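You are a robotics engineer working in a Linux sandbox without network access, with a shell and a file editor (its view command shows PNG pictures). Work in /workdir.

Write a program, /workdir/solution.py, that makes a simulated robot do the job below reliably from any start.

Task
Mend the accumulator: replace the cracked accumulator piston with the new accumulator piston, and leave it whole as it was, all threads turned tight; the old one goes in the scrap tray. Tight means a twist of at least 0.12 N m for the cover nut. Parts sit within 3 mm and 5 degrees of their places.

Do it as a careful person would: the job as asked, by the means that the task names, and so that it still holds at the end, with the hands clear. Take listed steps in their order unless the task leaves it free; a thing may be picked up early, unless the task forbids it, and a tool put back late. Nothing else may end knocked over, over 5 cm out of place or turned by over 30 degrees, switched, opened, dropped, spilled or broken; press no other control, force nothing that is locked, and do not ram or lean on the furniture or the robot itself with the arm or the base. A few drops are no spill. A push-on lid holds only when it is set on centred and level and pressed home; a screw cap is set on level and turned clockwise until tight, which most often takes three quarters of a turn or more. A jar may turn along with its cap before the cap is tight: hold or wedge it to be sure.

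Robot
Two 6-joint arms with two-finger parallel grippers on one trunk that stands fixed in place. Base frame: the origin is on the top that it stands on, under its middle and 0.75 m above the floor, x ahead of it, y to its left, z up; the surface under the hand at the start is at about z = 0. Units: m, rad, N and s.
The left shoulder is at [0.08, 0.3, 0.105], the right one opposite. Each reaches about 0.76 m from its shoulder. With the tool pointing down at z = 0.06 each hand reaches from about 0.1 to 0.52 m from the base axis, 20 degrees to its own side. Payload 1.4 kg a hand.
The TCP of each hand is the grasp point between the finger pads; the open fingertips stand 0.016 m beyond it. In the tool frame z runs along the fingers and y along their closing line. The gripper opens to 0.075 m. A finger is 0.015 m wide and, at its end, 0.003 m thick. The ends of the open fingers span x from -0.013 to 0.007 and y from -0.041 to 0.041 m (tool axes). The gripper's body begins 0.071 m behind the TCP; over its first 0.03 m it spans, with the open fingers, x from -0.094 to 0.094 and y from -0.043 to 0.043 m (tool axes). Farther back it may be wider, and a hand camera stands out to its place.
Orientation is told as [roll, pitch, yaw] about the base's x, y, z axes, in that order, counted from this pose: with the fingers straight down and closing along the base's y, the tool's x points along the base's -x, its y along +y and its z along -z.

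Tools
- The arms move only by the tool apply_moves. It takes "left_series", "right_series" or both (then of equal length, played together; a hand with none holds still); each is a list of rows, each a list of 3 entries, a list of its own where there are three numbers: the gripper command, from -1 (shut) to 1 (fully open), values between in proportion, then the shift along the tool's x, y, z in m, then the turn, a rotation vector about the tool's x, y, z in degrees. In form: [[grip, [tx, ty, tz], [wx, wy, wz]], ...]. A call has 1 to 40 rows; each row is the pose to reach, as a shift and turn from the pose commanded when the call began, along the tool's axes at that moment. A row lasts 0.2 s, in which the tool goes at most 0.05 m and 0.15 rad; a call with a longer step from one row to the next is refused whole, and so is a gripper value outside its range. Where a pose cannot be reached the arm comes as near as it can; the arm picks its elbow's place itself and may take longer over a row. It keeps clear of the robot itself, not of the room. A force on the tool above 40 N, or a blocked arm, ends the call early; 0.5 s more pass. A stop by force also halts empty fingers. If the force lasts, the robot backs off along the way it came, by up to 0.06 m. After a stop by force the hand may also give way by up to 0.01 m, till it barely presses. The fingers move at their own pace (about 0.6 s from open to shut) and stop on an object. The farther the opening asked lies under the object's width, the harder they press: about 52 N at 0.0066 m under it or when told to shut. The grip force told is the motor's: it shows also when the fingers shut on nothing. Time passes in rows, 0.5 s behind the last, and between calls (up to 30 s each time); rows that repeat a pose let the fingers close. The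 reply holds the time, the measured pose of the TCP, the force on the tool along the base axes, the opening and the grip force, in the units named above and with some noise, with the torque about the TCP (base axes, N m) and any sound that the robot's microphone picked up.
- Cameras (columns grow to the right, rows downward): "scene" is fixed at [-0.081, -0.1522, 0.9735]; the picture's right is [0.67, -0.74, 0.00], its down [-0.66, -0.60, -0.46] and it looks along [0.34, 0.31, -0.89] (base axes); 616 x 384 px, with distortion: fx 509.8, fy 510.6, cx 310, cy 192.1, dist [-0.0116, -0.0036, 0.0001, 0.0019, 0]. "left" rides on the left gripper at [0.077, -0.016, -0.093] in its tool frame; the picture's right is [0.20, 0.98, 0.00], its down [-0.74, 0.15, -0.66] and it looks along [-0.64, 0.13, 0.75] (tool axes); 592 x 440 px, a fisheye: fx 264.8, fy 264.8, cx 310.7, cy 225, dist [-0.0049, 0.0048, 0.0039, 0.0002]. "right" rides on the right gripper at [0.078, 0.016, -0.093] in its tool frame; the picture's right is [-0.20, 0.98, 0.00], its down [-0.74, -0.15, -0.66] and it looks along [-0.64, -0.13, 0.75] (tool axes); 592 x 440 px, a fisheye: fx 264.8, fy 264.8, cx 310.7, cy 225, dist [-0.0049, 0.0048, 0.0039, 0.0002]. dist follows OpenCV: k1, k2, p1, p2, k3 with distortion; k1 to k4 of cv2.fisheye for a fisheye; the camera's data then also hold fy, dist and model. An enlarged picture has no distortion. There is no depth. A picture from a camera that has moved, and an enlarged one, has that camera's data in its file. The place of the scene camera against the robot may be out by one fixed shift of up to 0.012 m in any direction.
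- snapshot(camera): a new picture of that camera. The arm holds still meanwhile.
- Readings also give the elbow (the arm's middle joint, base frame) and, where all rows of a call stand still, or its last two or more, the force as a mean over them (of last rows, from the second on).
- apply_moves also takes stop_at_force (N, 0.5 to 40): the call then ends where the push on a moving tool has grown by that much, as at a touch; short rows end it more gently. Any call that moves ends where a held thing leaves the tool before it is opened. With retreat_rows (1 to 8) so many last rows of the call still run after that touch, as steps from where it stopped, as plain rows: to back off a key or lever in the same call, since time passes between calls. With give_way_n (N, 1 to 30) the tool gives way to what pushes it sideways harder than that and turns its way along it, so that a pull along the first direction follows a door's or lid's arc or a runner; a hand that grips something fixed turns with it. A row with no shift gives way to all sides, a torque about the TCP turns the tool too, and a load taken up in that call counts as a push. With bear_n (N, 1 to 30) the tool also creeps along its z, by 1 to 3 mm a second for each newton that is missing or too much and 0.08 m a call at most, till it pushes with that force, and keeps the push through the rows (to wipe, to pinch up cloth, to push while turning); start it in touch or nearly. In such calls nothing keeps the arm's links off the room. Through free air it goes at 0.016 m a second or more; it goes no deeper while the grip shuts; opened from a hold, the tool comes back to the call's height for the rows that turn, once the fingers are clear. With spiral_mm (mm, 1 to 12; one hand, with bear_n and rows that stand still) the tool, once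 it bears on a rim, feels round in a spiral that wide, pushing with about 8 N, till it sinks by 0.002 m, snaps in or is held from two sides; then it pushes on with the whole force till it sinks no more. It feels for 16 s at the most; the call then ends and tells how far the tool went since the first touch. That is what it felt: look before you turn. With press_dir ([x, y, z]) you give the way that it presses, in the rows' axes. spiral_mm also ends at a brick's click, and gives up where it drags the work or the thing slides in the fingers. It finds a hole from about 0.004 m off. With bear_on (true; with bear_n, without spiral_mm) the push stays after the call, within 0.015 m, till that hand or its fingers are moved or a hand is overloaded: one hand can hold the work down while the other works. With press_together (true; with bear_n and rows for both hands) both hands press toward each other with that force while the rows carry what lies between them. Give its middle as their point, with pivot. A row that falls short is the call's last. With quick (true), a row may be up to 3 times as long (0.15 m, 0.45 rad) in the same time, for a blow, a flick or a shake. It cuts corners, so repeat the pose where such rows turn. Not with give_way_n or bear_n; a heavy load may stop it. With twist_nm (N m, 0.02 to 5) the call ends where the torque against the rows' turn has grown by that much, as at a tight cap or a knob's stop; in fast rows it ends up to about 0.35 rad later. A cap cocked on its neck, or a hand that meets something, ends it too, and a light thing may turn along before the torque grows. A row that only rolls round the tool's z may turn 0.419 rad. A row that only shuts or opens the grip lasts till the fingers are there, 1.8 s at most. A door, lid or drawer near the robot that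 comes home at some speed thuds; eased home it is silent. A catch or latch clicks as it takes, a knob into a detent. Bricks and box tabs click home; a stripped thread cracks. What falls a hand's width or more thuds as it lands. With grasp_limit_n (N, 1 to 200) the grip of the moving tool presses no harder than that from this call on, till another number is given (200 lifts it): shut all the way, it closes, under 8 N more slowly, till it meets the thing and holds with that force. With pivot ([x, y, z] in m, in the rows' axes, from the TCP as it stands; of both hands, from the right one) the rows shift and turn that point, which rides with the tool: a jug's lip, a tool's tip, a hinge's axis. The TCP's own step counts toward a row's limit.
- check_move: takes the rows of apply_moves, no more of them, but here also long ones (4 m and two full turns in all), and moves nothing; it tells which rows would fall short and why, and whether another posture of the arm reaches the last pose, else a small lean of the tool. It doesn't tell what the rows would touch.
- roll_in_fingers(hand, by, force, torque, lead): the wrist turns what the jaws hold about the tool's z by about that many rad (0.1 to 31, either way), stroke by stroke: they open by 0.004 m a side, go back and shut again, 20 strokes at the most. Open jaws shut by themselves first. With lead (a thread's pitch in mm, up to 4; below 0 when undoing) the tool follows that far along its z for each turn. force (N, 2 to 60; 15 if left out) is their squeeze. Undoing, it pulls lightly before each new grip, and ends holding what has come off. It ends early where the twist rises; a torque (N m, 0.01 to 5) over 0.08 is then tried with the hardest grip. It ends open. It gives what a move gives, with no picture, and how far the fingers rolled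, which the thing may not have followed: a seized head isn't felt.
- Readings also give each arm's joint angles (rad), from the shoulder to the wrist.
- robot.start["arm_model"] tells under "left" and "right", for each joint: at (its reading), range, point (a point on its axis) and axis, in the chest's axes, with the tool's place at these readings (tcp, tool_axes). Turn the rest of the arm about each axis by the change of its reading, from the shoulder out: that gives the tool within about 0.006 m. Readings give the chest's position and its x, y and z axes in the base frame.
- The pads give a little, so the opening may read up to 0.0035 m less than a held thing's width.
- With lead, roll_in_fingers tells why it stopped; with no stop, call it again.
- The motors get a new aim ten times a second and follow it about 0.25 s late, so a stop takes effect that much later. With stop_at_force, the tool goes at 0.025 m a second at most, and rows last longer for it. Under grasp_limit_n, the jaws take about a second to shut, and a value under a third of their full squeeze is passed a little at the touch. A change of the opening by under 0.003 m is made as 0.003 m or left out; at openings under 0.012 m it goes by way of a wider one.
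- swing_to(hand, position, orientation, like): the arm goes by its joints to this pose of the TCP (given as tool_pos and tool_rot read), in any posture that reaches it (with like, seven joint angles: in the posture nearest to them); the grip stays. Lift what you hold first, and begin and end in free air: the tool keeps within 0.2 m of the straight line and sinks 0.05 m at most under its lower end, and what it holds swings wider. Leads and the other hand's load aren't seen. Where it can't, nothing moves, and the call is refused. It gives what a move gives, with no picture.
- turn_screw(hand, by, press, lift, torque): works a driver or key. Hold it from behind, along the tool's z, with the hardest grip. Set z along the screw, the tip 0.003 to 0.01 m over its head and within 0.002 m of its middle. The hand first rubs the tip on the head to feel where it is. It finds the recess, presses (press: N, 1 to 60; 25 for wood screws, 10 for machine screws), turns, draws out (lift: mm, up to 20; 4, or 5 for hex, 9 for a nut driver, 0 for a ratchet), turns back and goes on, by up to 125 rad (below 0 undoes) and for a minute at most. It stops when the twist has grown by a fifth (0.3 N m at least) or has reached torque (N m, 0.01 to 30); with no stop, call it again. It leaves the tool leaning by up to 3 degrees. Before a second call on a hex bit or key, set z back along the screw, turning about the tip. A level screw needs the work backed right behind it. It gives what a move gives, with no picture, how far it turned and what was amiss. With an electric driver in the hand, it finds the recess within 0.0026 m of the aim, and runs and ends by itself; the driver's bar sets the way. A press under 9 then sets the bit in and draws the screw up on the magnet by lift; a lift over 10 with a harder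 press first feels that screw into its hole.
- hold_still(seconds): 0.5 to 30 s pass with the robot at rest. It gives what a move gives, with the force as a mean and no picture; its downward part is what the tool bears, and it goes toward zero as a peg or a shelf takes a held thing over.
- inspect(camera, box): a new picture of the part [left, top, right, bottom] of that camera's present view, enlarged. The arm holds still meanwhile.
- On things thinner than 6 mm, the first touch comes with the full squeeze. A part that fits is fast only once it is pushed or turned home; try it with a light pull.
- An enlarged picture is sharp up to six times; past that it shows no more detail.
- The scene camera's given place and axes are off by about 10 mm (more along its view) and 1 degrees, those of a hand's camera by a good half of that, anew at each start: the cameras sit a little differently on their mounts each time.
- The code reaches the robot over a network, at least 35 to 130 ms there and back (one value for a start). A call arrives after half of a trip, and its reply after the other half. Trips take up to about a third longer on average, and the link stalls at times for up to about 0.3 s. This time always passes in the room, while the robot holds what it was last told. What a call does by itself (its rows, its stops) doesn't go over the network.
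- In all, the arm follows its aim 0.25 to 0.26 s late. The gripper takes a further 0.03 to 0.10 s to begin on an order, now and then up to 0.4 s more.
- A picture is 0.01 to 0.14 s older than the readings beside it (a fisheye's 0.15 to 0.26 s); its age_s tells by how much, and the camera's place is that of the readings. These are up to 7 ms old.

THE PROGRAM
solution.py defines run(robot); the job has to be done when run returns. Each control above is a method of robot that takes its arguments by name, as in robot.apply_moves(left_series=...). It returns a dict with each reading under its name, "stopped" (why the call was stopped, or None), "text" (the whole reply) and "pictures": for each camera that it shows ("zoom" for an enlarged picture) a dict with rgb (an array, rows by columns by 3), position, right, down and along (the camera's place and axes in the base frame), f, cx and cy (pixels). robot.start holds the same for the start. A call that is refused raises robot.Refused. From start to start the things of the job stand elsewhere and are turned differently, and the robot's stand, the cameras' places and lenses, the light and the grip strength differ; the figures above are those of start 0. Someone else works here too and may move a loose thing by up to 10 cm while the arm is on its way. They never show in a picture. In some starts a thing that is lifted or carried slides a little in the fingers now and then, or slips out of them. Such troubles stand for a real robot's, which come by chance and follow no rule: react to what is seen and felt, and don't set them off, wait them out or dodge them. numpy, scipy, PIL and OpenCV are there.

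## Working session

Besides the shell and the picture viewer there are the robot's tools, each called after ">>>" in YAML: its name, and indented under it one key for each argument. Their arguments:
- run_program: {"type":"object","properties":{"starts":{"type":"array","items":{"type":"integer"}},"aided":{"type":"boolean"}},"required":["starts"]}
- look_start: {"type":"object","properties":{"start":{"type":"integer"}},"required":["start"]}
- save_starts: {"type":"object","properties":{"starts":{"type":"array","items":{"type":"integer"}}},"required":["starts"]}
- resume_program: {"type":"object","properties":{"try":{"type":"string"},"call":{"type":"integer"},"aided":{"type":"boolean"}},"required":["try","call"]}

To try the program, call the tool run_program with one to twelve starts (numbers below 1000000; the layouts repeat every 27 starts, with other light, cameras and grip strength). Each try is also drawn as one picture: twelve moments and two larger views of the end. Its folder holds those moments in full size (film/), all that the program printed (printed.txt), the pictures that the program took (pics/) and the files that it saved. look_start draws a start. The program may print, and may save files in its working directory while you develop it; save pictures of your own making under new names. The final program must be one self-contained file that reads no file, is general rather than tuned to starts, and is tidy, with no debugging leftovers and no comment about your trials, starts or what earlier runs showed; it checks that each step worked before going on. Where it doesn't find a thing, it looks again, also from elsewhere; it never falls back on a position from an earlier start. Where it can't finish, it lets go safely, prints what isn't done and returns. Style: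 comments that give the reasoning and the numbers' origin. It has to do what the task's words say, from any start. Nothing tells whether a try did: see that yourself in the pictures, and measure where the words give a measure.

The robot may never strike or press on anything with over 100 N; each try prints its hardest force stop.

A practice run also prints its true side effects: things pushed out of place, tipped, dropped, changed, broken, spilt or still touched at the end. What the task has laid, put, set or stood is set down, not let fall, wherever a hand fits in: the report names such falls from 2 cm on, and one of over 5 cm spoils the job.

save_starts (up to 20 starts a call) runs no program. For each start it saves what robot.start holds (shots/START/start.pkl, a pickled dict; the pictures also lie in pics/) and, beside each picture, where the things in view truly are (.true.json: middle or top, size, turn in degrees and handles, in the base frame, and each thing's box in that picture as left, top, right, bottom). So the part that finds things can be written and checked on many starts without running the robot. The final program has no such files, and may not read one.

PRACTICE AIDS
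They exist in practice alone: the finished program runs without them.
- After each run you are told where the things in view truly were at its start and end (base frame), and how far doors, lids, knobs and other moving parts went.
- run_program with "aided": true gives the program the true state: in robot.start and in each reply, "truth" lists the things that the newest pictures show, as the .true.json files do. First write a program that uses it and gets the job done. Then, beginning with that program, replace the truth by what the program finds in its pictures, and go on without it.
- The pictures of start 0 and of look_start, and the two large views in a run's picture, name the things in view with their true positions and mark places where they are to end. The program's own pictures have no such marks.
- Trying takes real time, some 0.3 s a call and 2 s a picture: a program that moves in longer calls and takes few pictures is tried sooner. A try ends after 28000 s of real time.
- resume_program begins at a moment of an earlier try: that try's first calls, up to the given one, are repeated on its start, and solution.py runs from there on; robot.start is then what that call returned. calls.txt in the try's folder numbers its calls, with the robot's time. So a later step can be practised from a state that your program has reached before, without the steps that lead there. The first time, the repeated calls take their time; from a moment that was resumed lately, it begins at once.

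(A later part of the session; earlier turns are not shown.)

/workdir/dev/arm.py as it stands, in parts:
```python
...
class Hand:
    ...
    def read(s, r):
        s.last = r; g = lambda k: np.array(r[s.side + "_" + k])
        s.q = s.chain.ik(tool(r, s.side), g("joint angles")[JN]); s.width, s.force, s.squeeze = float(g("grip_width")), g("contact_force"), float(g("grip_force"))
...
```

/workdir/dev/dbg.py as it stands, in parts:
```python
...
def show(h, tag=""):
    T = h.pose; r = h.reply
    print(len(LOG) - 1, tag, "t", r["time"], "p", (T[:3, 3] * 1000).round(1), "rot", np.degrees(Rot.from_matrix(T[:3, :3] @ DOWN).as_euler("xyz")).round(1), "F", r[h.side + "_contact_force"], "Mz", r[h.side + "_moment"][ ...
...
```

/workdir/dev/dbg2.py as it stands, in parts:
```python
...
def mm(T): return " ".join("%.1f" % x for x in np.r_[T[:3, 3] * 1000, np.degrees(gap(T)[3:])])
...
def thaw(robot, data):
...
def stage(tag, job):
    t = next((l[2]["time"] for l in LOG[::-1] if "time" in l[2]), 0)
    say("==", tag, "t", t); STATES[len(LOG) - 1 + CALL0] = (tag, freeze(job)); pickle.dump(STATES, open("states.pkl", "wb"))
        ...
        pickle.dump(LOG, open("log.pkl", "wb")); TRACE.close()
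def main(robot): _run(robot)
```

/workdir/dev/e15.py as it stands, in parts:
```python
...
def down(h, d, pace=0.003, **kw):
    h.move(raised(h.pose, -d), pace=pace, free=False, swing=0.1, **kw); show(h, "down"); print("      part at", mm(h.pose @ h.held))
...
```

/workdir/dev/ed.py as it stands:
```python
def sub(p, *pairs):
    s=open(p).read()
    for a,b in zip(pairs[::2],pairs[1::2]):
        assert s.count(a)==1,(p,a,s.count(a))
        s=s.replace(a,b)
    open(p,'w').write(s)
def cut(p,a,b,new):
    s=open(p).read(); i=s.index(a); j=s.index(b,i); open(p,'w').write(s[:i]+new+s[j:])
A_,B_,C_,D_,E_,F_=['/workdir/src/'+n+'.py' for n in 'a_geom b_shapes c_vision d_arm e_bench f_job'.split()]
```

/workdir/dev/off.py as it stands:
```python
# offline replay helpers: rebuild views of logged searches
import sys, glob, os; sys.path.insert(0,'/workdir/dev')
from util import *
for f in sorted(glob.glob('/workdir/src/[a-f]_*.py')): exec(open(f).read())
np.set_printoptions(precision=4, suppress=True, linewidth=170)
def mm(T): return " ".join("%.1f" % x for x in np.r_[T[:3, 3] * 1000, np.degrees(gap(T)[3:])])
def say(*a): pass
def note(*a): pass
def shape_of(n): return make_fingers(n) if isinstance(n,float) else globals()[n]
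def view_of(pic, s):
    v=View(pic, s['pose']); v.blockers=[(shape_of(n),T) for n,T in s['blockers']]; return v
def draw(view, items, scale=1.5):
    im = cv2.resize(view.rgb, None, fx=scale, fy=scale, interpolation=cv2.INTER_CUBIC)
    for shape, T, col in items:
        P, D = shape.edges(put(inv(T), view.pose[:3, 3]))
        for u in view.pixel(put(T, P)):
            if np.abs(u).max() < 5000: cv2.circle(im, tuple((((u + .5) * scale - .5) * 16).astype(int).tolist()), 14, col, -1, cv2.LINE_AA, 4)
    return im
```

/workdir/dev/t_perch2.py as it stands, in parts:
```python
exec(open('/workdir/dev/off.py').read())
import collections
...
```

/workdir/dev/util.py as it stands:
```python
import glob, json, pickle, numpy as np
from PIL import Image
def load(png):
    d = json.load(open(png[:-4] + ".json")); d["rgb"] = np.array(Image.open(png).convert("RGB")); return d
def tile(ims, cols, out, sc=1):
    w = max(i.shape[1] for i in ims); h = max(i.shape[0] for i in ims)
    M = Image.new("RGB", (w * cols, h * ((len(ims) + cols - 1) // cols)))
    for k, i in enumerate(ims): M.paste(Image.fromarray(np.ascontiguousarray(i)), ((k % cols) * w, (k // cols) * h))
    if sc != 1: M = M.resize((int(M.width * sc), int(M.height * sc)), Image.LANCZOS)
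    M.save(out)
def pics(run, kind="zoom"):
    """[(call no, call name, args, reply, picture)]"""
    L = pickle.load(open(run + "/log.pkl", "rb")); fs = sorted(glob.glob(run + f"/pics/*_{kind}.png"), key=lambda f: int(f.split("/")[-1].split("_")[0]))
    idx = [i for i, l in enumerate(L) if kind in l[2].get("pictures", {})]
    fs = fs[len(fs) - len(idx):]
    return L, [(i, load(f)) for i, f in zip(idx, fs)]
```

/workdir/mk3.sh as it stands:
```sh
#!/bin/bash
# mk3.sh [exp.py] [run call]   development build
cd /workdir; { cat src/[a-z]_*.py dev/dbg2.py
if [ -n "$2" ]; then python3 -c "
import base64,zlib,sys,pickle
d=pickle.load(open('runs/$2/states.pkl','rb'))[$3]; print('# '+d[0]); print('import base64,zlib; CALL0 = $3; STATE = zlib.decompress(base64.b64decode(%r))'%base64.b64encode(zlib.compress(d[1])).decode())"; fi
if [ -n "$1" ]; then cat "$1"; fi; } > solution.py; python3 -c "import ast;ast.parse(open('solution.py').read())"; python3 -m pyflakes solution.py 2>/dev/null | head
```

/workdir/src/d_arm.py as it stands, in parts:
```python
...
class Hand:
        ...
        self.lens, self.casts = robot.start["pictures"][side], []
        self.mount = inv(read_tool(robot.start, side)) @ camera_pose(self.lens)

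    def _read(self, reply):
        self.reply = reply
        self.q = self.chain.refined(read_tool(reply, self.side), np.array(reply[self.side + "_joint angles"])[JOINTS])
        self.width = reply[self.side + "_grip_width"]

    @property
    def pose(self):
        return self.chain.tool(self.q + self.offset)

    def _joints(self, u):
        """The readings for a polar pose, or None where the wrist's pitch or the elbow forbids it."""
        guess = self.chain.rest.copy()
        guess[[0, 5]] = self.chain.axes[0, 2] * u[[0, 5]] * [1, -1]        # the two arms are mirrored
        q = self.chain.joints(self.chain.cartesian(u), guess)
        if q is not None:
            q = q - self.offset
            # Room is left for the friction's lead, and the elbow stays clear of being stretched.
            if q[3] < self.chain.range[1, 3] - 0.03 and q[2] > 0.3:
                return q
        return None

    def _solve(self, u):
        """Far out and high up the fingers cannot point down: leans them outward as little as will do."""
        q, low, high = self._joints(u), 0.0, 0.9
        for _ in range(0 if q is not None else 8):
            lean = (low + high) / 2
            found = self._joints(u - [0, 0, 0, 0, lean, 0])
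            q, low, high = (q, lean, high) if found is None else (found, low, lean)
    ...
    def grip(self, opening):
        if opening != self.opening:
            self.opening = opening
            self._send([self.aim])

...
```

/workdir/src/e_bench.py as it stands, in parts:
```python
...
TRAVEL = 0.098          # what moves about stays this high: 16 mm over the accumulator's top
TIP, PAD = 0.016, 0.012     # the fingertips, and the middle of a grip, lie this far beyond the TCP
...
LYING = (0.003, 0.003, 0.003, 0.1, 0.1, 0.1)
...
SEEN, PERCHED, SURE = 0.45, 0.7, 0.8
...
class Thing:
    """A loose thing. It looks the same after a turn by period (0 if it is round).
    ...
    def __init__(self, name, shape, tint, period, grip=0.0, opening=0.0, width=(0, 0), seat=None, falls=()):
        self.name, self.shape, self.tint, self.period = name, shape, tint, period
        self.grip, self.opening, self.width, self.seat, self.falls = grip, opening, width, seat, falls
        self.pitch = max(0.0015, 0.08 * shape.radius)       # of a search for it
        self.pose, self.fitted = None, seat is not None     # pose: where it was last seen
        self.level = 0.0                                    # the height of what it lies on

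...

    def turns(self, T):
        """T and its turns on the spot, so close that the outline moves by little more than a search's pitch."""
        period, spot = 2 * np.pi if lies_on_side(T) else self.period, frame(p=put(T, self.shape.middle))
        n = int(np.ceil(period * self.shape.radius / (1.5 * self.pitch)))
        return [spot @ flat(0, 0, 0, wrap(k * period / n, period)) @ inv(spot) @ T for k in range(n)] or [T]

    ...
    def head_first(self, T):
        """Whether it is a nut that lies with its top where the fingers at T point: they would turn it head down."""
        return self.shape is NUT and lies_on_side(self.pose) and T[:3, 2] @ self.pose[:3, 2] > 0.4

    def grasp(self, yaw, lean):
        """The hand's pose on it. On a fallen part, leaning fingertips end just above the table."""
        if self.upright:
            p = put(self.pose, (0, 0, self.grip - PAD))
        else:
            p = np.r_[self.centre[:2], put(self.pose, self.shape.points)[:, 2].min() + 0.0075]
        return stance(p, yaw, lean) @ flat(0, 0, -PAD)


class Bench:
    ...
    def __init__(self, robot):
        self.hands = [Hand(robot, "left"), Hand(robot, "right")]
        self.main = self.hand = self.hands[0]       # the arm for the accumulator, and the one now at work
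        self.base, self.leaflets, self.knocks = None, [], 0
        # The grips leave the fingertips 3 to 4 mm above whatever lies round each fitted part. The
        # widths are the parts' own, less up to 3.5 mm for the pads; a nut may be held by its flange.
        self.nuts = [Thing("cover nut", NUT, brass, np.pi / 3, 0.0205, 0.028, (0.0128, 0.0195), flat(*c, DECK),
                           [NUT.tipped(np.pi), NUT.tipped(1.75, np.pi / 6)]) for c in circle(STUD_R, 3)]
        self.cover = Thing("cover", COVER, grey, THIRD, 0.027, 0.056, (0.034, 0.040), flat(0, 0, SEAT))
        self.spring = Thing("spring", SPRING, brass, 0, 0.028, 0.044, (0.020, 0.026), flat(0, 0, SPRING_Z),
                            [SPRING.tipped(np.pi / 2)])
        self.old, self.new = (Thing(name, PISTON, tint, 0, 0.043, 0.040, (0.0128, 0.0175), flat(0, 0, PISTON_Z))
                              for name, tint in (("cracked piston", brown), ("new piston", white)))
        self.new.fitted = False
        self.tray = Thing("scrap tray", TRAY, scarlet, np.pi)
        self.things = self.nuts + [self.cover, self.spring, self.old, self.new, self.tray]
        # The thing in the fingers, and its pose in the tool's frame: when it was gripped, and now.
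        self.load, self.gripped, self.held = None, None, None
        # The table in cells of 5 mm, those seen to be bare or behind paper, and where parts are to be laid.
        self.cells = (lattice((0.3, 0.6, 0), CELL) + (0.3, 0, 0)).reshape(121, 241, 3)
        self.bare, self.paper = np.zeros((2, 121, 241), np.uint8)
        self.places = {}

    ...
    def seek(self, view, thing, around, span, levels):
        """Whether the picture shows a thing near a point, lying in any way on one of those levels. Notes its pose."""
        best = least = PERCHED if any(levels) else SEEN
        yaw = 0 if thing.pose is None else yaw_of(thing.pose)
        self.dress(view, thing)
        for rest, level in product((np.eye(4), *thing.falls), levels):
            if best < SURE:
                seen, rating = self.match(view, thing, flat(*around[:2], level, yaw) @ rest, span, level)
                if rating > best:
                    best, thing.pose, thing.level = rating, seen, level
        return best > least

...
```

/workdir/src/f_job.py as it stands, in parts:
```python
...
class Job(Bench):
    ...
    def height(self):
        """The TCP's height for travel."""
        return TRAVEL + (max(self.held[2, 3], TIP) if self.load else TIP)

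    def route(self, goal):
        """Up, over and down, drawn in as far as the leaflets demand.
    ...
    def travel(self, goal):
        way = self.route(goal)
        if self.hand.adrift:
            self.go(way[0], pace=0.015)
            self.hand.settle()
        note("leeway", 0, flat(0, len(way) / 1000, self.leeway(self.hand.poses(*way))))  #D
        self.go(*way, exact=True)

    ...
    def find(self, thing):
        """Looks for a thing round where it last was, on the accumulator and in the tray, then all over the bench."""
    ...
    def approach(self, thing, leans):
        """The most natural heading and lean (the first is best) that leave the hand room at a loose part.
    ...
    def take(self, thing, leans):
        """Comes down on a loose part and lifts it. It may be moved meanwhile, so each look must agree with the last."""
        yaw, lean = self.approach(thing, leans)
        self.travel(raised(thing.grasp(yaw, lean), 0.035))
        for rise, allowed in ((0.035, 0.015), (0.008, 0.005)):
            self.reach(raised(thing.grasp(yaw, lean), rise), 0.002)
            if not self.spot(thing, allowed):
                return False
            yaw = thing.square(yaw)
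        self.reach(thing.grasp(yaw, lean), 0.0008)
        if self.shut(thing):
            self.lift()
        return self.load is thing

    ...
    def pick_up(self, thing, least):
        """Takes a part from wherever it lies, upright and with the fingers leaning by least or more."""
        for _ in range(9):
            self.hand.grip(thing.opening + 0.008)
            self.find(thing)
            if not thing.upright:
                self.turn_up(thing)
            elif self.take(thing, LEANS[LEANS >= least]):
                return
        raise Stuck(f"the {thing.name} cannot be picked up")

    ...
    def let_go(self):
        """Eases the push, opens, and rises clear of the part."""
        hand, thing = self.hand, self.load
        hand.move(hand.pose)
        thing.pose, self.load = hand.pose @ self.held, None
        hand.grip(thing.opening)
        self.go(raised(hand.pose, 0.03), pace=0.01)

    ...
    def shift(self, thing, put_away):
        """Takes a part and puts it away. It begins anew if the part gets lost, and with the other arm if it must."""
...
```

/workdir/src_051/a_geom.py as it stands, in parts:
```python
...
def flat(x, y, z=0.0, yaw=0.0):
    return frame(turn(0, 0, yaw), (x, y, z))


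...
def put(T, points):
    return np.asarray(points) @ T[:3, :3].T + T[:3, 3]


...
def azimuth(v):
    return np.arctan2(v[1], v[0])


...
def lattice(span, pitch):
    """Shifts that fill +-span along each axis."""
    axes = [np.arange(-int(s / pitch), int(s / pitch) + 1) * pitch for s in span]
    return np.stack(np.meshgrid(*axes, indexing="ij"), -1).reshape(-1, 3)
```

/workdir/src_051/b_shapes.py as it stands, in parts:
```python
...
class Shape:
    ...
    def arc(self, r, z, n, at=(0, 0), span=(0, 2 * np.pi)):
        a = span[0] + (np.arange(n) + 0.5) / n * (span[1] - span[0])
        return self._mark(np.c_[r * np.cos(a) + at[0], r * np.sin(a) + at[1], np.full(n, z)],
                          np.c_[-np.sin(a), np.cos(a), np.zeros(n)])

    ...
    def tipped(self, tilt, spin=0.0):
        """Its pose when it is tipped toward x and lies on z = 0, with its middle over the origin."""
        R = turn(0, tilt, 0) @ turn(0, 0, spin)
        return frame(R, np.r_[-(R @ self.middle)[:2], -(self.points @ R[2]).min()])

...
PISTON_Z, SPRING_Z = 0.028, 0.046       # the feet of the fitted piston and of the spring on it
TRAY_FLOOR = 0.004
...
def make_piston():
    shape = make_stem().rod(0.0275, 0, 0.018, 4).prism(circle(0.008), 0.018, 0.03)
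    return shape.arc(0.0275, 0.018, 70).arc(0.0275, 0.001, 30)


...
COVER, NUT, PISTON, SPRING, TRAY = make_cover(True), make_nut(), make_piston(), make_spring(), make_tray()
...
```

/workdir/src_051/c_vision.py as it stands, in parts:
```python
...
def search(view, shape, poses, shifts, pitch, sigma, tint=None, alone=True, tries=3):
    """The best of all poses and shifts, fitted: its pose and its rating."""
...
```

View /workdir/v/show.png

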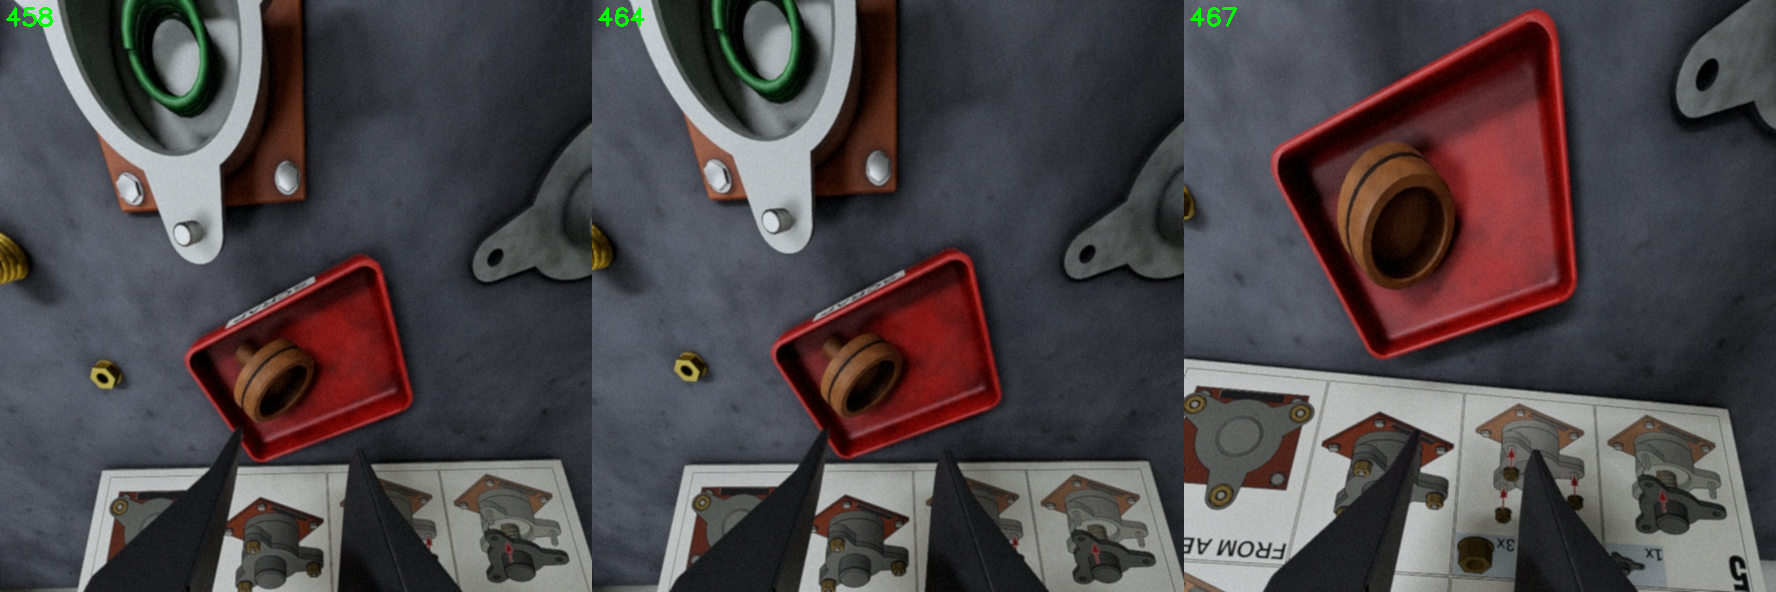

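```bash
cd /workdir && cat > dev/t_lying.py <<'E'
exec(open('/workdir/dev/off.py').read())
import time
L,P=pics('runs/052_start124'); P=dict(P); ims=[]
for r_in in (0, 0.0195, 0.0205, 0.0215):
  shape=make_piston()
  if r_in: shape.arc(r_in,0,30)
  th=Thing('p',shape,brown,0)
  for i in (458,464,467):
    s=L[i][2]['searches'][0]; v=view_of(P[i],s); v.cast=L[i][2]['cast']; t0=time.time()
    guess=flat(0.355,0.22,TRAY_FLOOR)@shape.tipped(2.25)
    T,r=search(v,shape,th.turns(guess),lattice((0.06,0.06,0),th.pitch),th.pitch,LYING,brown,False)
    print(r_in,i,'%.2f'%r,(put(T,shape.middle)*1000).round(1),np.degrees(np.arccos(T[2,2])).round(1),np.degrees(azimuth(T[:3,2])).round(1),'%.1fs'%(time.time()-t0))
    if r_in==0.0205: ims.append(draw(v,[(shape,T,(0,255,0))],1.5))
tile(ims,3,'v/show.png',0.7)
E
python3 dev/t_lying.py
```

```text
0 458 0.67 [364.4 203.3  22.7] 129.5 -127.9 1.7s
0 464 0.64 [363.1 204.2  22.6] 129.3 -130.0 1.8s
0 467 0.79 [367.4 207.4  24.2] 129.2 -127.9 1.8s
0.0195 458 0.68 [364.8 203.5  23. ] 129.7 -128.2 2.1s
0.0195 464 0.71 [365.6 203.2  21.6] 129.6 -122.4 2.1s
0.0195 467 0.70 [365.5 203.6  23.2] 129.5 -124.1 2.2s
0.0205 458 0.71 [364.9 203.4  22.2] 129.3 -127.1 2.2s
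0.0205 464 0.70 [363.5 204.2  22.6] 128.8 -129.4 2.2s
0.0205 467 0.80 [365.7 202.7  20.9] 130.0 -122.5 2.4s
0.0215 458 0.72 [364.9 203.4  21.8] 129.0 -126.6 2.1s
0.0215 464 0.71 [365.2 203.8  23.5] 130.0 -121.9 2.0s
0.0215 467 0.81 [365.2 202.1  20.6] 127.8 -123.6 2.0s
```

View /workdir/v/show.png

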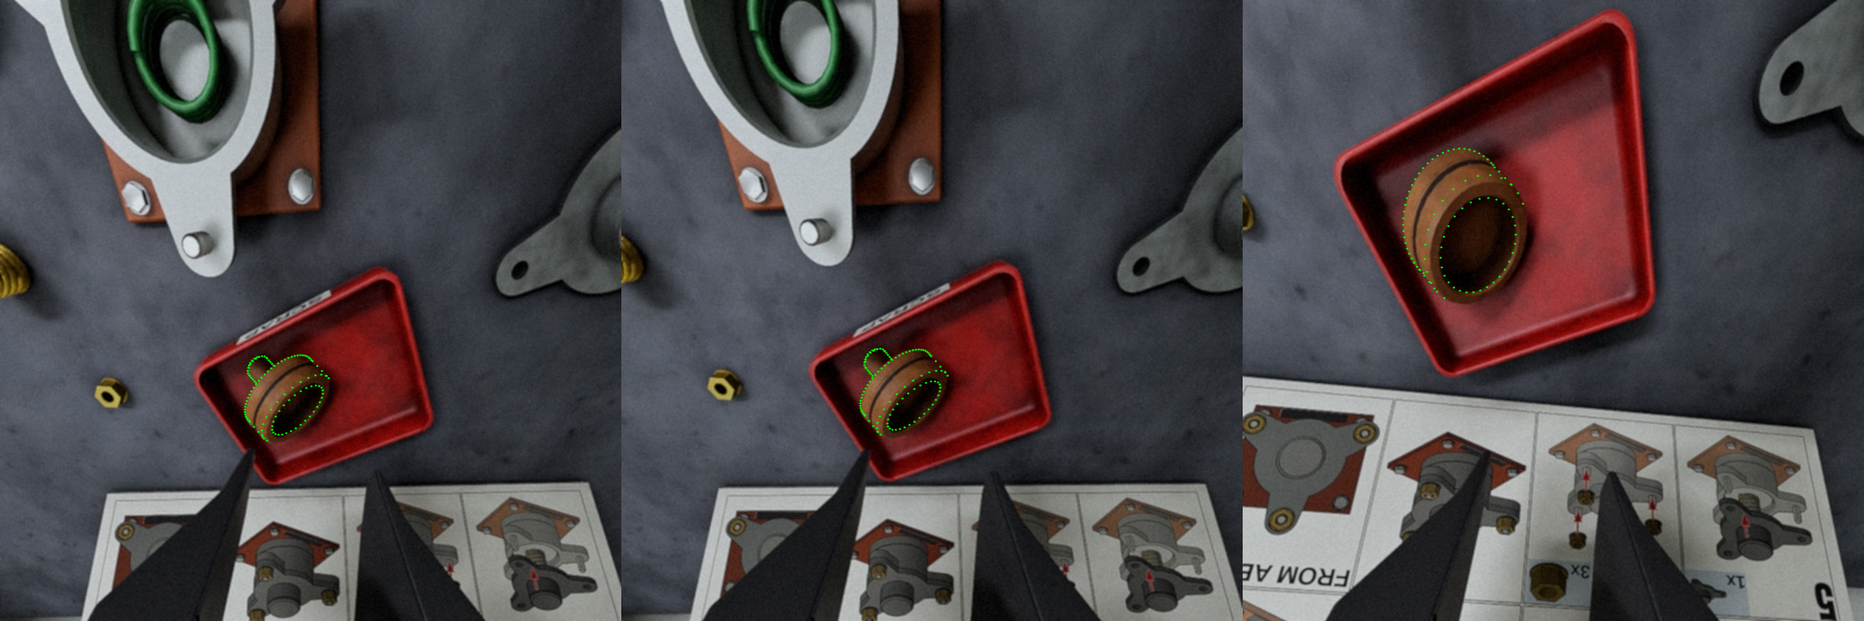

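```bash
cd /workdir && python3 - <<'E'
exec(open('/workdir/dev/ed.py').read())
sub(B_, "    return shape.arc(0.0275, 0.018, 70).arc(0.0275, 0.001, 30)\n",
"    return shape.arc(0.0275, 0.018, 70).arc(0.0275, 0.001, 30).arc(0.021, 0, 30)       # it is hollow below\n")
sub(E_,
'''        self.grip, self.opening, self.width, self.seat, self.falls = grip, opening, width, seat, falls
''','''        self.grip, self.jaws, self.seat, self.falls = grip, (opening, width), seat, falls
''',
'''    def turns(self, T):
''','''    @property
    def by_disc(self):
        """Whether it is a fallen piston: that lies over its stem, and is taken across its disc of 55 mm."""
        return self.shape is PISTON and self.pose is not None and not self.upright

    @property
    def opening(self):
        return 0.062 if self.by_disc else self.jaws[0]

    @property
    def width(self):
        return (0.051, 0.057) if self.by_disc else self.jaws[1]

    def turns(self, T):
''',
'''        """Whether it is a nut that lies with its top where the fingers at T point: they would turn it head down."""
        return self.shape is NUT and lies_on_side''','''        """Whether it lies with its top where the fingers at T point, so that they would turn it head down."""
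        return self.shape is not SPRING and lies_on_side''',
'''        """The hand's pose on it. On a fallen part, leaning fingertips end just above the table."""
        if self.upright:
            p = put(self.pose, (0, 0, self.grip - PAD))
''','''        """The hand's pose on it. On a fallen part the fingertips end just above the table, or the tray's rim."""
        if self.upright or self.by_disc:
            p = put(self.pose, (0, 0, 0.004 if self.by_disc else self.grip - PAD))
''',
'''        self.old, self.new = (Thing(name, PISTON, tint, 0, 0.043, 0.040, (0.0128, 0.0175), flat(0, 0, PISTON_Z))
                              for name, tint in (("cracked piston", brown), ("new piston", white)))
''','''        self.old, self.new = (Thing(name, PISTON, tint, 0, 0.043, 0.040, (0.0128, 0.0175), flat(0, 0, PISTON_Z),
                                    [PISTON.tipped(2.25), PISTON.tipped(np.pi / 2)])
                              for name, tint in (("cracked piston", brown), ("new piston", white)))
''',
"best = least = PERCHED if any(levels) else SEEN", "best = least = PERCHED if max(levels) > TRAY_FLOOR else SEEN")
sub(F_,
'''        """The TCP's height for travel."""
''','''        """The TCP's height for travel."""
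        if self.load and not self.load.upright:
            return TRAVEL + PAD + self.load.shape.radius
''',
'''            self.hand.grip(thing.opening + 0.008)
            self.find(thing)
''','''            self.find(thing)
''',
'''        yaw, lean = self.approach(thing, leans)
''','''        self.hand.grip(thing.opening + 0.008)
        yaw, lean = self.approach(thing, leans)
''',
'''        thing.pose, self.load = hand.pose @ self.held, None
        hand.grip(thing.opening)
''','''        thing.pose, self.load, opening = hand.pose @ self.held, None, thing.opening
        hand.grip(opening)
''')
open('/workdir/dev/x_cont.py','w').write('''
def main(robot):
    job = thaw(robot, STATE)
    job.knocks = 0
    job.shift(job.old, job.scrap); print("scrapped")
    stage("end", job)
''')
E
./mk3.sh dev/x_cont.py 052_start124 452; grep -n "def shape_name" -A1 dev/dbg2.py | cut -c1-100
```

```text
66:def shape_name(s): return getattr(s, "w", None) if hasattr(s, "w") else [k for k in ("NUT", "COVE
67-_search = search
```

>>> resume_program:
  try: "052_start124"
  call: 452
  aided: true

```text
start 124: the program ran to its end; ended at 888 s after 69 calls; force stops 0; side effects: none; picture: runs/053_start124/film.png
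truly, at the start (base frame, m): new accumulator piston middle [0.194, 0.072, 0.022], turned -153.0 degrees; accumulator cover middle [0.248, 0.18, 0.067], turned -90.0 degrees; cover nut middle [0.288, 0.18, 0.065], turned -90.0 degrees; cover nut middle [0.208, 0.226, 0.065], turned -90.0 degrees; cover nut middle [0.209, 0.134, 0.065], turned -90.0 degrees; scrap tray top [0.366, 0.223, 0.004], turned -70.0 degrees; scrap tray middle [0.366, 0.223, 0.014], turned -70.0 degrees; pump cover middle [0.31, -0.25, 0.012], turned -90.0 degrees; leaflet middle [0.562, 0.242, 0.133], turned -91.0 degrees; pump dowel middle [0.355, -0.455, 0.017], turned -90.0 degrees; leaflet middle [0.564, -0.42, 0.133], turned -90.0 degrees; outer rotor middle [0.2, -0.275, 0.006], turned -90.0 degrees; pump dowel middle [0.355, -0.495, 0.017], turned -90.0 degrees; pump body middle [0.235, -0.42, 0.018], turned -90.0 degrees; pump screw middle [0.355, -0.535, 0.014], turned -90.0 degrees; pump screw middle [0.355, -0.575, 0.014], turned -90.0 degrees
truly, at the end (base frame, m): wide spring middle [0.235, 0.18, 0.029], turned -90.0 degrees; new accumulator piston middle [0.194, 0.072, 0.022], turned -153.0 degrees; narrow spring middle [0.296, 0.05, 0.015], turned -102.0 degrees; accumulator cover middle [0.296, 0.398, 0.015], turned -35.0 degrees; cover nut middle [0.198, -0.032, 0.006], turned -38.0 degrees; cover nut middle [0.37, 0.079, 0.006], turned -6.0 degrees; cracked accumulator piston middle [0.373, 0.225, 0.026], turned 1.0 degrees; scrap tray top [0.373, 0.225, 0.004], turned -68.0 degrees; scrap tray middle [0.373, 0.225, 0.014], turned -68.0 degrees; leaflet middle [0.562, 0.242, 0.133], turned -91.0 degrees; pump body middle [0.235, -0.42, 0.018], turned -90.0 degrees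; outer rotor middle [0.2, -0.275, 0.006], turned -90.0 degrees; pump dowel middle [0.355, -0.455, 0.017], turned -90.0 degrees; pump dowel middle [0.355, -0.495, 0.017], turned -90.0 degrees; pump cover middle [0.31, -0.25, 0.012], turned -90.0 degrees; pump screw middle [0.355, -0.535, 0.014], turned -90.0 degrees
scrapped
```

```bash
cd /workdir; ls; cat mk3.sh; cat mkfinal.sh; wc -l src/*.py; ls runs | tail -20
```

```text
dev
kin.py
mk.sh
mk2.sh
mk3.sh
mkfinal.sh
mont.py
pics
runs
shots
solution.py
src
src_025
src_029
src_037
src_044
src_045
src_051
src_old
start0
summ.py
v
#!/bin/bash
# mk3.sh [exp.py] [run call]   development build
cd /workdir; { cat src/[a-z]_*.py dev/dbg2.py
if [ -n "$2" ]; then python3 -c "
import base64,zlib,sys,pickle
d=pickle.load(open('runs/$2/states.pkl','rb'))[$3]; print('# '+d[0]); print('import base64,zlib; CALL0 = $3; STATE = zlib.decompress(base64.b64decode(%r))'%base64.b64encode(zlib.compress(d[1])).decode())"; fi
if [ -n "$1" ]; then cat "$1"; fi; } > solution.py; python3 -c "import ast;ast.parse(open('solution.py').read())"; python3 -m pyflakes solution.py 2>/dev/null | head
#!/bin/bash
# final build: the sources without the development lines
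cd /workdir; cat src/[a-z]_*.py | grep -v '#D$' > solution.py
python3 -c "import ast;ast.parse(open('solution.py').read())"; python3 -m pyflakes solution.py 2>/dev/null | head
awk 'length > 120 {print FILENAME": "FNR": "length}' solution.py; wc -l solution.py
  102 src/a_geom.py
  227 src/b_shapes.py
  219 src/c_vision.py
  272 src/d_arm.py
  344 src/e_bench.py
  618 src/f_job.py
 1782 total
051_start112
051_start113
051_start114
051_start115
051_start116
051_start117
051_start118
052_start115
052_start119
052_start120
052_start121
052_start122
052_start123
052_start124
052_start125
052_start126
052_start127
052_start128
052_start129
053_start124
```

```bash
cd /workdir; cat src/a_geom.py src/b_shapes.py
```

```text
"""Mends the accumulator: swaps its cracked piston for the new one, and closes it again.

The order is the leaflet's, first backward and then forward: nuts, cover, narrow spring, piston. The
wide spring under the piston stays where it is. Each part is stood on a free place of the bench.

The arms' readings are millimetres and degrees off, while the fits allow about 1 mm. So everything
is done by a hand's own camera, which matches outline models of the parts to the edges in its
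pictures. Its place is measured against the fingers, and the hand's against the accumulator.
"""
from contextlib import suppress
from itertools import product

import cv2
import numpy as np
from scipy.optimize import least_squares
from scipy.spatial import ConvexHull
from scipy.spatial.transform import Rotation as Rot

# ---------------------------------------------------------------- poses (4 x 4, m and rad)

DOWN = np.diag([-1.0, 1.0, -1.0])       # the tool's axes with the fingers straight down
THIRD = 2 * np.pi / 3


def frame(R=np.eye(3), p=(0, 0, 0)):
    T = np.eye(4)
    T[:3, :3], T[:3, 3] = R, p
    return T


def turn(x, y, z):
    return Rot.from_rotvec([x, y, z]).as_matrix()


def flat(x, y, z=0.0, yaw=0.0):
    return frame(turn(0, 0, yaw), (x, y, z))


def inv(T):
    return frame(T[:3, :3].T, -T[:3, :3].T @ T[:3, 3])


def put(T, points):
    return np.asarray(points) @ T[:3, :3].T + T[:3, 3]


def step(x):
    """The pose of a shift and a rotation vector; gap() is its inverse."""
    return frame(turn(*x[3:]), x[:3])


def gap(T):
    return np.r_[T[:3, 3], Rot.from_matrix(T[:3, :3]).as_rotvec()]


def unit(v):
    return v / np.maximum(np.linalg.norm(v, axis=-1, keepdims=True), 1e-12)


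def wrap(angle, period=2 * np.pi):
    return (angle + period / 2) % period - period / 2


def raised(T, dz):
    return flat(0, 0, dz) @ T


def yaw_of(T):
    return np.arctan2(T[1, 0] - T[0, 1], T[0, 0] + T[1, 1])


def heading(T):
    """Where a hand faces: its camera looks that way and the fingers widen toward it."""
    return yaw_of(T @ frame(DOWN))


def azimuth(v):
    return np.arctan2(v[1], v[0])


def stance(p, yaw, lean=0.0):
    """A hand at p, facing yaw, with the fingers leaning forward from straight down."""
    return frame(turn(0, 0, yaw) @ turn(0, -lean, 0) @ DOWN, p)


def apart(A, B):
    return np.linalg.norm(A[:2, 3] - B[:2, 3])


def circle(r, n=24, at=(0, 0), phase=0.0):
    a = phase + np.arange(n) * 2 * np.pi / n
    return np.c_[np.cos(a), np.sin(a)] * r + at


def box(x0, x1, y0, y1):
    return np.array([(x0, y0), (x1, y0), (x1, y1), (x0, y1)])


def lattice(span, pitch):
    """Shifts that fill +-span along each axis."""
    axes = [np.arange(-int(s / pitch), int(s / pitch) + 1) * pitch for s in span]
    return np.stack(np.meshgrid(*axes, indexing="ij"), -1).reshape(-1, 3)

# ---------------------------------------------------------------- outline models


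class Shape:
    """The edges that a thing shows in a picture, and the convex solids that hide edges."""

    def __init__(self, slack=0.0001):
        self.points, self.tangents = np.zeros((0, 3)), np.zeros((0, 3))
        self.solids, self.rods, self.slack = [], [], slack      # slack: how far its size may be off

    def _mark(self, points, tangents):
        self.points, self.tangents = np.r_[self.points, points], np.r_[self.tangents, tangents]
        return self

    def line(self, a, b, n):
        a, b = np.array(a, float), np.array(b, float)
        return self._mark(a + (b - a) * ((np.arange(n) + 0.5) / n)[:, None], np.tile(unit(b - a), (n, 1)))

    def loop(self, corners, z, pitch):
        for a, b in zip(corners, np.roll(corners, 1, 0)):
            self.line(np.r_[a, z], np.r_[b, z], max(2, int(np.linalg.norm(b - a) / pitch)))
        return self

    def arc(self, r, z, n, at=(0, 0), span=(0, 2 * np.pi)):
        a = span[0] + (np.arange(n) + 0.5) / n * (span[1] - span[0])
        return self._mark(np.c_[r * np.cos(a) + at[0], r * np.sin(a) + at[1], np.full(n, z)],
                          np.c_[-np.sin(a), np.cos(a), np.zeros(n)])

    def prism(self, corners, z0, z1):
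        side = unit(np.roll(corners, -1, 0) - corners)
        normal = np.c_[side[:, 1], -side[:, 0], np.zeros(len(side))]
        walls = np.c_[normal, (normal[:, :2] * corners).sum(1)]
        self.solids.append(np.r_[walls, [[0, 0, 1, z1], [0, 0, -1, -z0]]])
        return self

    def hull(self, points):
        self.solids.append(np.unique(ConvexHull(points).equations.round(7), axis=0) * [1, 1, 1, -1])
        return self

    def rod(self, r, z0, z1, n, at=(0, 0)):
        """An upright cylinder, whose two side edges depend on where it is seen from."""
        self.rods.append((np.array(at), r, z0, z1, n))
        return self.prism(circle(r, 20, at), z0, z1)

    def add(self, other, T=np.eye(4), edges=True):
        if edges:
            self._mark(put(T, other.points), other.tangents @ T[:3, :3].T)
            self.rods += [(put(T, np.r_[c, 0])[:2], r, z0 + T[2, 3], z1 + T[2, 3], n)
                          for c, r, z0, z1, n in other.rods]
        for planes in other.solids:
            normal = planes[:, :3] @ T[:3, :3].T
            self.solids.append(np.c_[normal, planes[:, 3] + normal @ T[:3, 3]])
        return self

    @property
    def middle(self):
        return np.array([0, 0, (self.points[:, 2].min() + self.points[:, 2].max()) / 2])

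    @property
    def radius(self):
        return np.linalg.norm(self.points[:, :2], axis=1).max()

    def tipped(self, tilt, spin=0.0):
        """Its pose when it is tipped toward x and lies on z = 0, with its middle over the origin."""
        R = turn(0, tilt, 0) @ turn(0, 0, spin)
        return frame(R, np.r_[-(R @ self.middle)[:2], -(self.points @ R[2]).min()])

    def distance(self, points):
        """About how far each point lies outside the solids."""
        return np.min([(points @ planes[:, :3].T - planes[:, 3]).max(1) for planes in self.solids], axis=0)

    def edges(self, eye):
        """The edge points and their tangents that are in sight from eye."""
        sides = Shape()._mark(self.points, self.tangents)
        for c, r, z0, z1, n in self.rods:
            d = eye[:2] - c
            half = np.arccos(min(1, r / max(np.linalg.norm(d), 1e-6)))
            for a in np.arctan2(d[1], d[0]) + np.array([half, -half]):
                xy = c + r * np.array([np.cos(a), np.sin(a)])
                sides.line(np.r_[xy, z0], np.r_[xy, z1], n)
        seen = ~self.hides(eye, sides.points)
        return sides.points[seen], sides.tangents[seen]

    def hides(self, eye, points, grow=-0.0002):
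        """Which rays from eye to the points pass through a solid, grown by so much."""
        hidden = np.zeros(len(points), bool)
        for planes in self.solids:
            rate = (points - eye) @ planes[:, :3].T
            t = (planes[:, 3] + grow - planes[:, :3] @ eye) / np.where(np.abs(rate) < 1e-12, 1e-12, rate)
            enter, leave = np.where(rate < 0, t, 0).max(1), np.where(rate >= 0, t, 1).min(1)
            hidden |= np.maximum(enter, 0) < np.minimum(leave, 1)
        return hidden


# The parts' sizes were measured from hand-camera pictures. The accumulator's frame has its origin
# on the table under the bore, and x toward the stud opposite the label. Each loose part has its
# origin in the middle of its foot.
STUD_R, STUD_TOP = 0.053, 0.072         # the studs' circle and their tops
SEAT, DECK = 0.052, 0.059               # the cover lies on SEAT, the nuts on DECK
FREE = 0.067                            # a nut's foot leaves the thread here, and still sits on the stud's plain tip
PISTON_Z, SPRING_Z = 0.028, 0.046       # the feet of the fitted piston and of the spring on it
TRAY_FLOOR = 0.004


def lobed(shape, z0, z1):
    """Adds the three-eared plate that body and cover have in common."""
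    a = np.linspace(-1.41, 1.41, 9)
    tip, root = np.c_[STUD_R + 0.012 * np.cos(a), 0.012 * np.sin(a)], np.array([0.0326, 0.0153])
    ear = Shape().prism(np.r_[[root * [1, -1]], tip, [root]], z0, z1)
    for z in (z0, z1):
        ear.line(np.r_[root * [1, -1], z], np.r_[tip[0], z], 10).line(np.r_[root, z], np.r_[tip[-1], z], 10)
        ear.arc(0.012, z, 14, (STUD_R, 0), (a[0], a[-1]))
        if z == z1 or z == 0:
            ear.arc(0.036, z, 16, span=(0.44, THIRD - 0.44))
    for k in range(3):
        shape.add(ear, flat(0, 0, 0, k * THIRD))
    return shape.prism(circle(0.036), z0, z1)


def make_plate():
    plate = box(-0.045, 0.045, -0.05, 0.05)
    shape = Shape().prism(plate, 0, 0.0049).loop(plate, 0.0049, 0.004)
    shape.loop(box(-0.0438, -0.0351, -0.028, 0.028), 0.0061, 0.0025)        # the label
    for bolt in box(-0.036, 0.036, -0.041, 0.041):
        shape.arc(0.0065, 0.0068, 12, bolt).prism(circle(0.0048, 8, bolt), 0, 0.0105)
    return shape


def make_body():
    shape = make_plate().prism(circle(0.036), 0, SEAT)
    for c in circle(STUD_R, 3):
        shape.arc(0.003, STUD_TOP, 12, c).rod(0.004, SEAT, STUD_TOP - 0.001, 6, c)
    return lobed(shape, 0.042, SEAT)


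def make_boss():
    shape = Shape().rod(0.019, 0.007, 0.028, 6).prism(circle(0.017), 0.02, 0.030)
    return shape.arc(0.017, 0.030, 40).arc(0.019, 0.028, 30).arc(0.019, 0.0071, 30)


def make_cover(holes):
    shape = lobed(make_boss(), 0, 0.007)
    for c in circle(STUD_R, 3) if holes else ():
        shape.arc(0.0046, 0.007, 16, c)
    return shape


def make_nut():
    corners = circle(0.0088, 6)
    shape = Shape().prism(corners, 0, 0.0109).loop(corners, 0.0109, 0.0015)
    for c in corners:
        shape.line(np.r_[c, 0.002], np.r_[c, 0.0109], 4)
    shape.prism(circle(0.009), 0.0005, 0.0013).arc(0.0095, 0.0003, 30)     # the flange
    return shape.arc(0.0042, 0.0109, 20).arc(0.0044, 0, 20)


def make_stem():
    shape = Shape().rod(0.008, 0.025, 0.042, 10).prism(circle(0.006), 0.04, 0.044)
    return shape.arc(0.008, 0.042, 20).arc(0.006, 0.044, 20)


def make_piston():
    shape = make_stem().rod(0.0275, 0, 0.018, 4).prism(circle(0.008), 0.018, 0.03)
    return shape.arc(0.0275, 0.018, 70).arc(0.0275, 0.001, 30).arc(0.021, 0, 30)       # it is hollow below


def make_spring():
    shape = Shape(0.0003).rod(0.0115, 0.001, 0.028, 14)         # coils make a rough outline
    return shape.arc(0.0117, 0.028, 36).arc(0.0087, 0.028, 28).arc(0.0116, 0.002, 30).arc(0.0087, 0.001, 28)


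def make_tray():
    shape = Shape().prism(box(-0.064, 0.064, -0.049, 0.049), 0, TRAY_FLOOR)
    for k in range(4):
        a, b = (0.065, 0.05) if k % 2 else (0.05, 0.065)
        wall = Shape().prism(box(0.006 - a, a - 0.006, b - 0.004, b - 0.001), 0, 0.027)
        wall.line((0.01 - a, b, 0.027), (a - 0.01, b, 0.027), 24)
        wall.arc(0.01, 0.027, 4, (a - 0.01, b - 0.01), (0, np.pi / 2))
        shape.add(wall, flat(0, 0, 0, (k + 1) * np.pi / 2))
    return shape


def make_fingers(width):
    """Both fingers at that opening, in the tool's frame."""
    shape = Shape()
    for side in (1, -1):
        def corner(x, y, z):
            return np.array([x, side * (width / 2 + y), z])

        def part(p, q, u0, u1, n):
            shape.line(p + (q - p) * u0, p + (q - p) * u1, n)

        near, far = corner(0.0066, -0.0002, 0.016), corner(-0.0065, -0.0002, 0.016)
        slope, root = corner(-0.0377, 0.0012, -0.020), corner(0.0075, 0.002, -0.06)
        tip, knee = corner(0.0066, 0.0027, 0.016), corner(0.0061, 0.0077, -0.0101)
        shoulder = corner(0.0063, 0.020, -0.040)
        part(near, far, 0.15, 0.8, 8)
        part(far, slope, 0.08, 1, 22)
        part(tip, knee, 0.1, 0.95, 14)
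        part(knee, shoulder, 0.05, 1, 22)
        part(near, tip, 0.3, 0.7, 2)
        shape.hull([near, far, 2 * slope - far, root, tip, knee, corner(-0.0065, 0.002, 0.016),
                    corner(-0.06, 0.005, -0.056), corner(0.006, 0.0077, -0.06)])
        shape.hull([knee, knee + 1.7 * (shoulder - knee), root, corner(0.006, 0.002, -0.01),
                    corner(-0.04, 0.003, -0.06), corner(-0.04, 0.025, -0.06)])
    return shape


def hand_points(width):
    """Points on the fingers' outer edges and on the underside of the gripper's body (its given span)."""
    u = np.linspace(0, 1, 9)[:, None]
    edges = [(1 - u) * (x0, width / 2 + 0.003, 0.016) + u * (x1, width / 2 + 0.025, -0.056)
             for x0, x1 in ((0.007, 0.007), (-0.007, -0.069))]
    body = lattice((0.094, 0.047, 0), 0.0155) + (0, 0, -0.071)
    return np.concatenate(edges + [edge * (1, -1, 1) for edge in edges] + [body])


COVER, NUT, PISTON, SPRING, TRAY = make_cover(True), make_nut(), make_piston(), make_spring(), make_tray()
STEM, BOSS = make_stem(), make_boss()                                       # what tells a fitted piston or cover
OPEN_BODY = make_body().arc(0.0294, SEAT, 60)                               # with the bore's chamfer
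CLOSED_BODY = make_body().add(make_cover(False), flat(0, 0, SEAT))
PLATE = make_plate().add(CLOSED_BODY, edges=False)                          # all that tells the three ears apart
# A leaflet is a board 0.42 m wide that leans back by 30 degrees from its foot, where its origin is.
# This solid is about 1 cm larger, since its foot is found only that well.
LEAFLET = Shape().hull([(x, y, z) for x, z in ((-0.01, 0), (0.15, 0.277), (0.2, 0)) for y in (-0.22, 0.22)])
```

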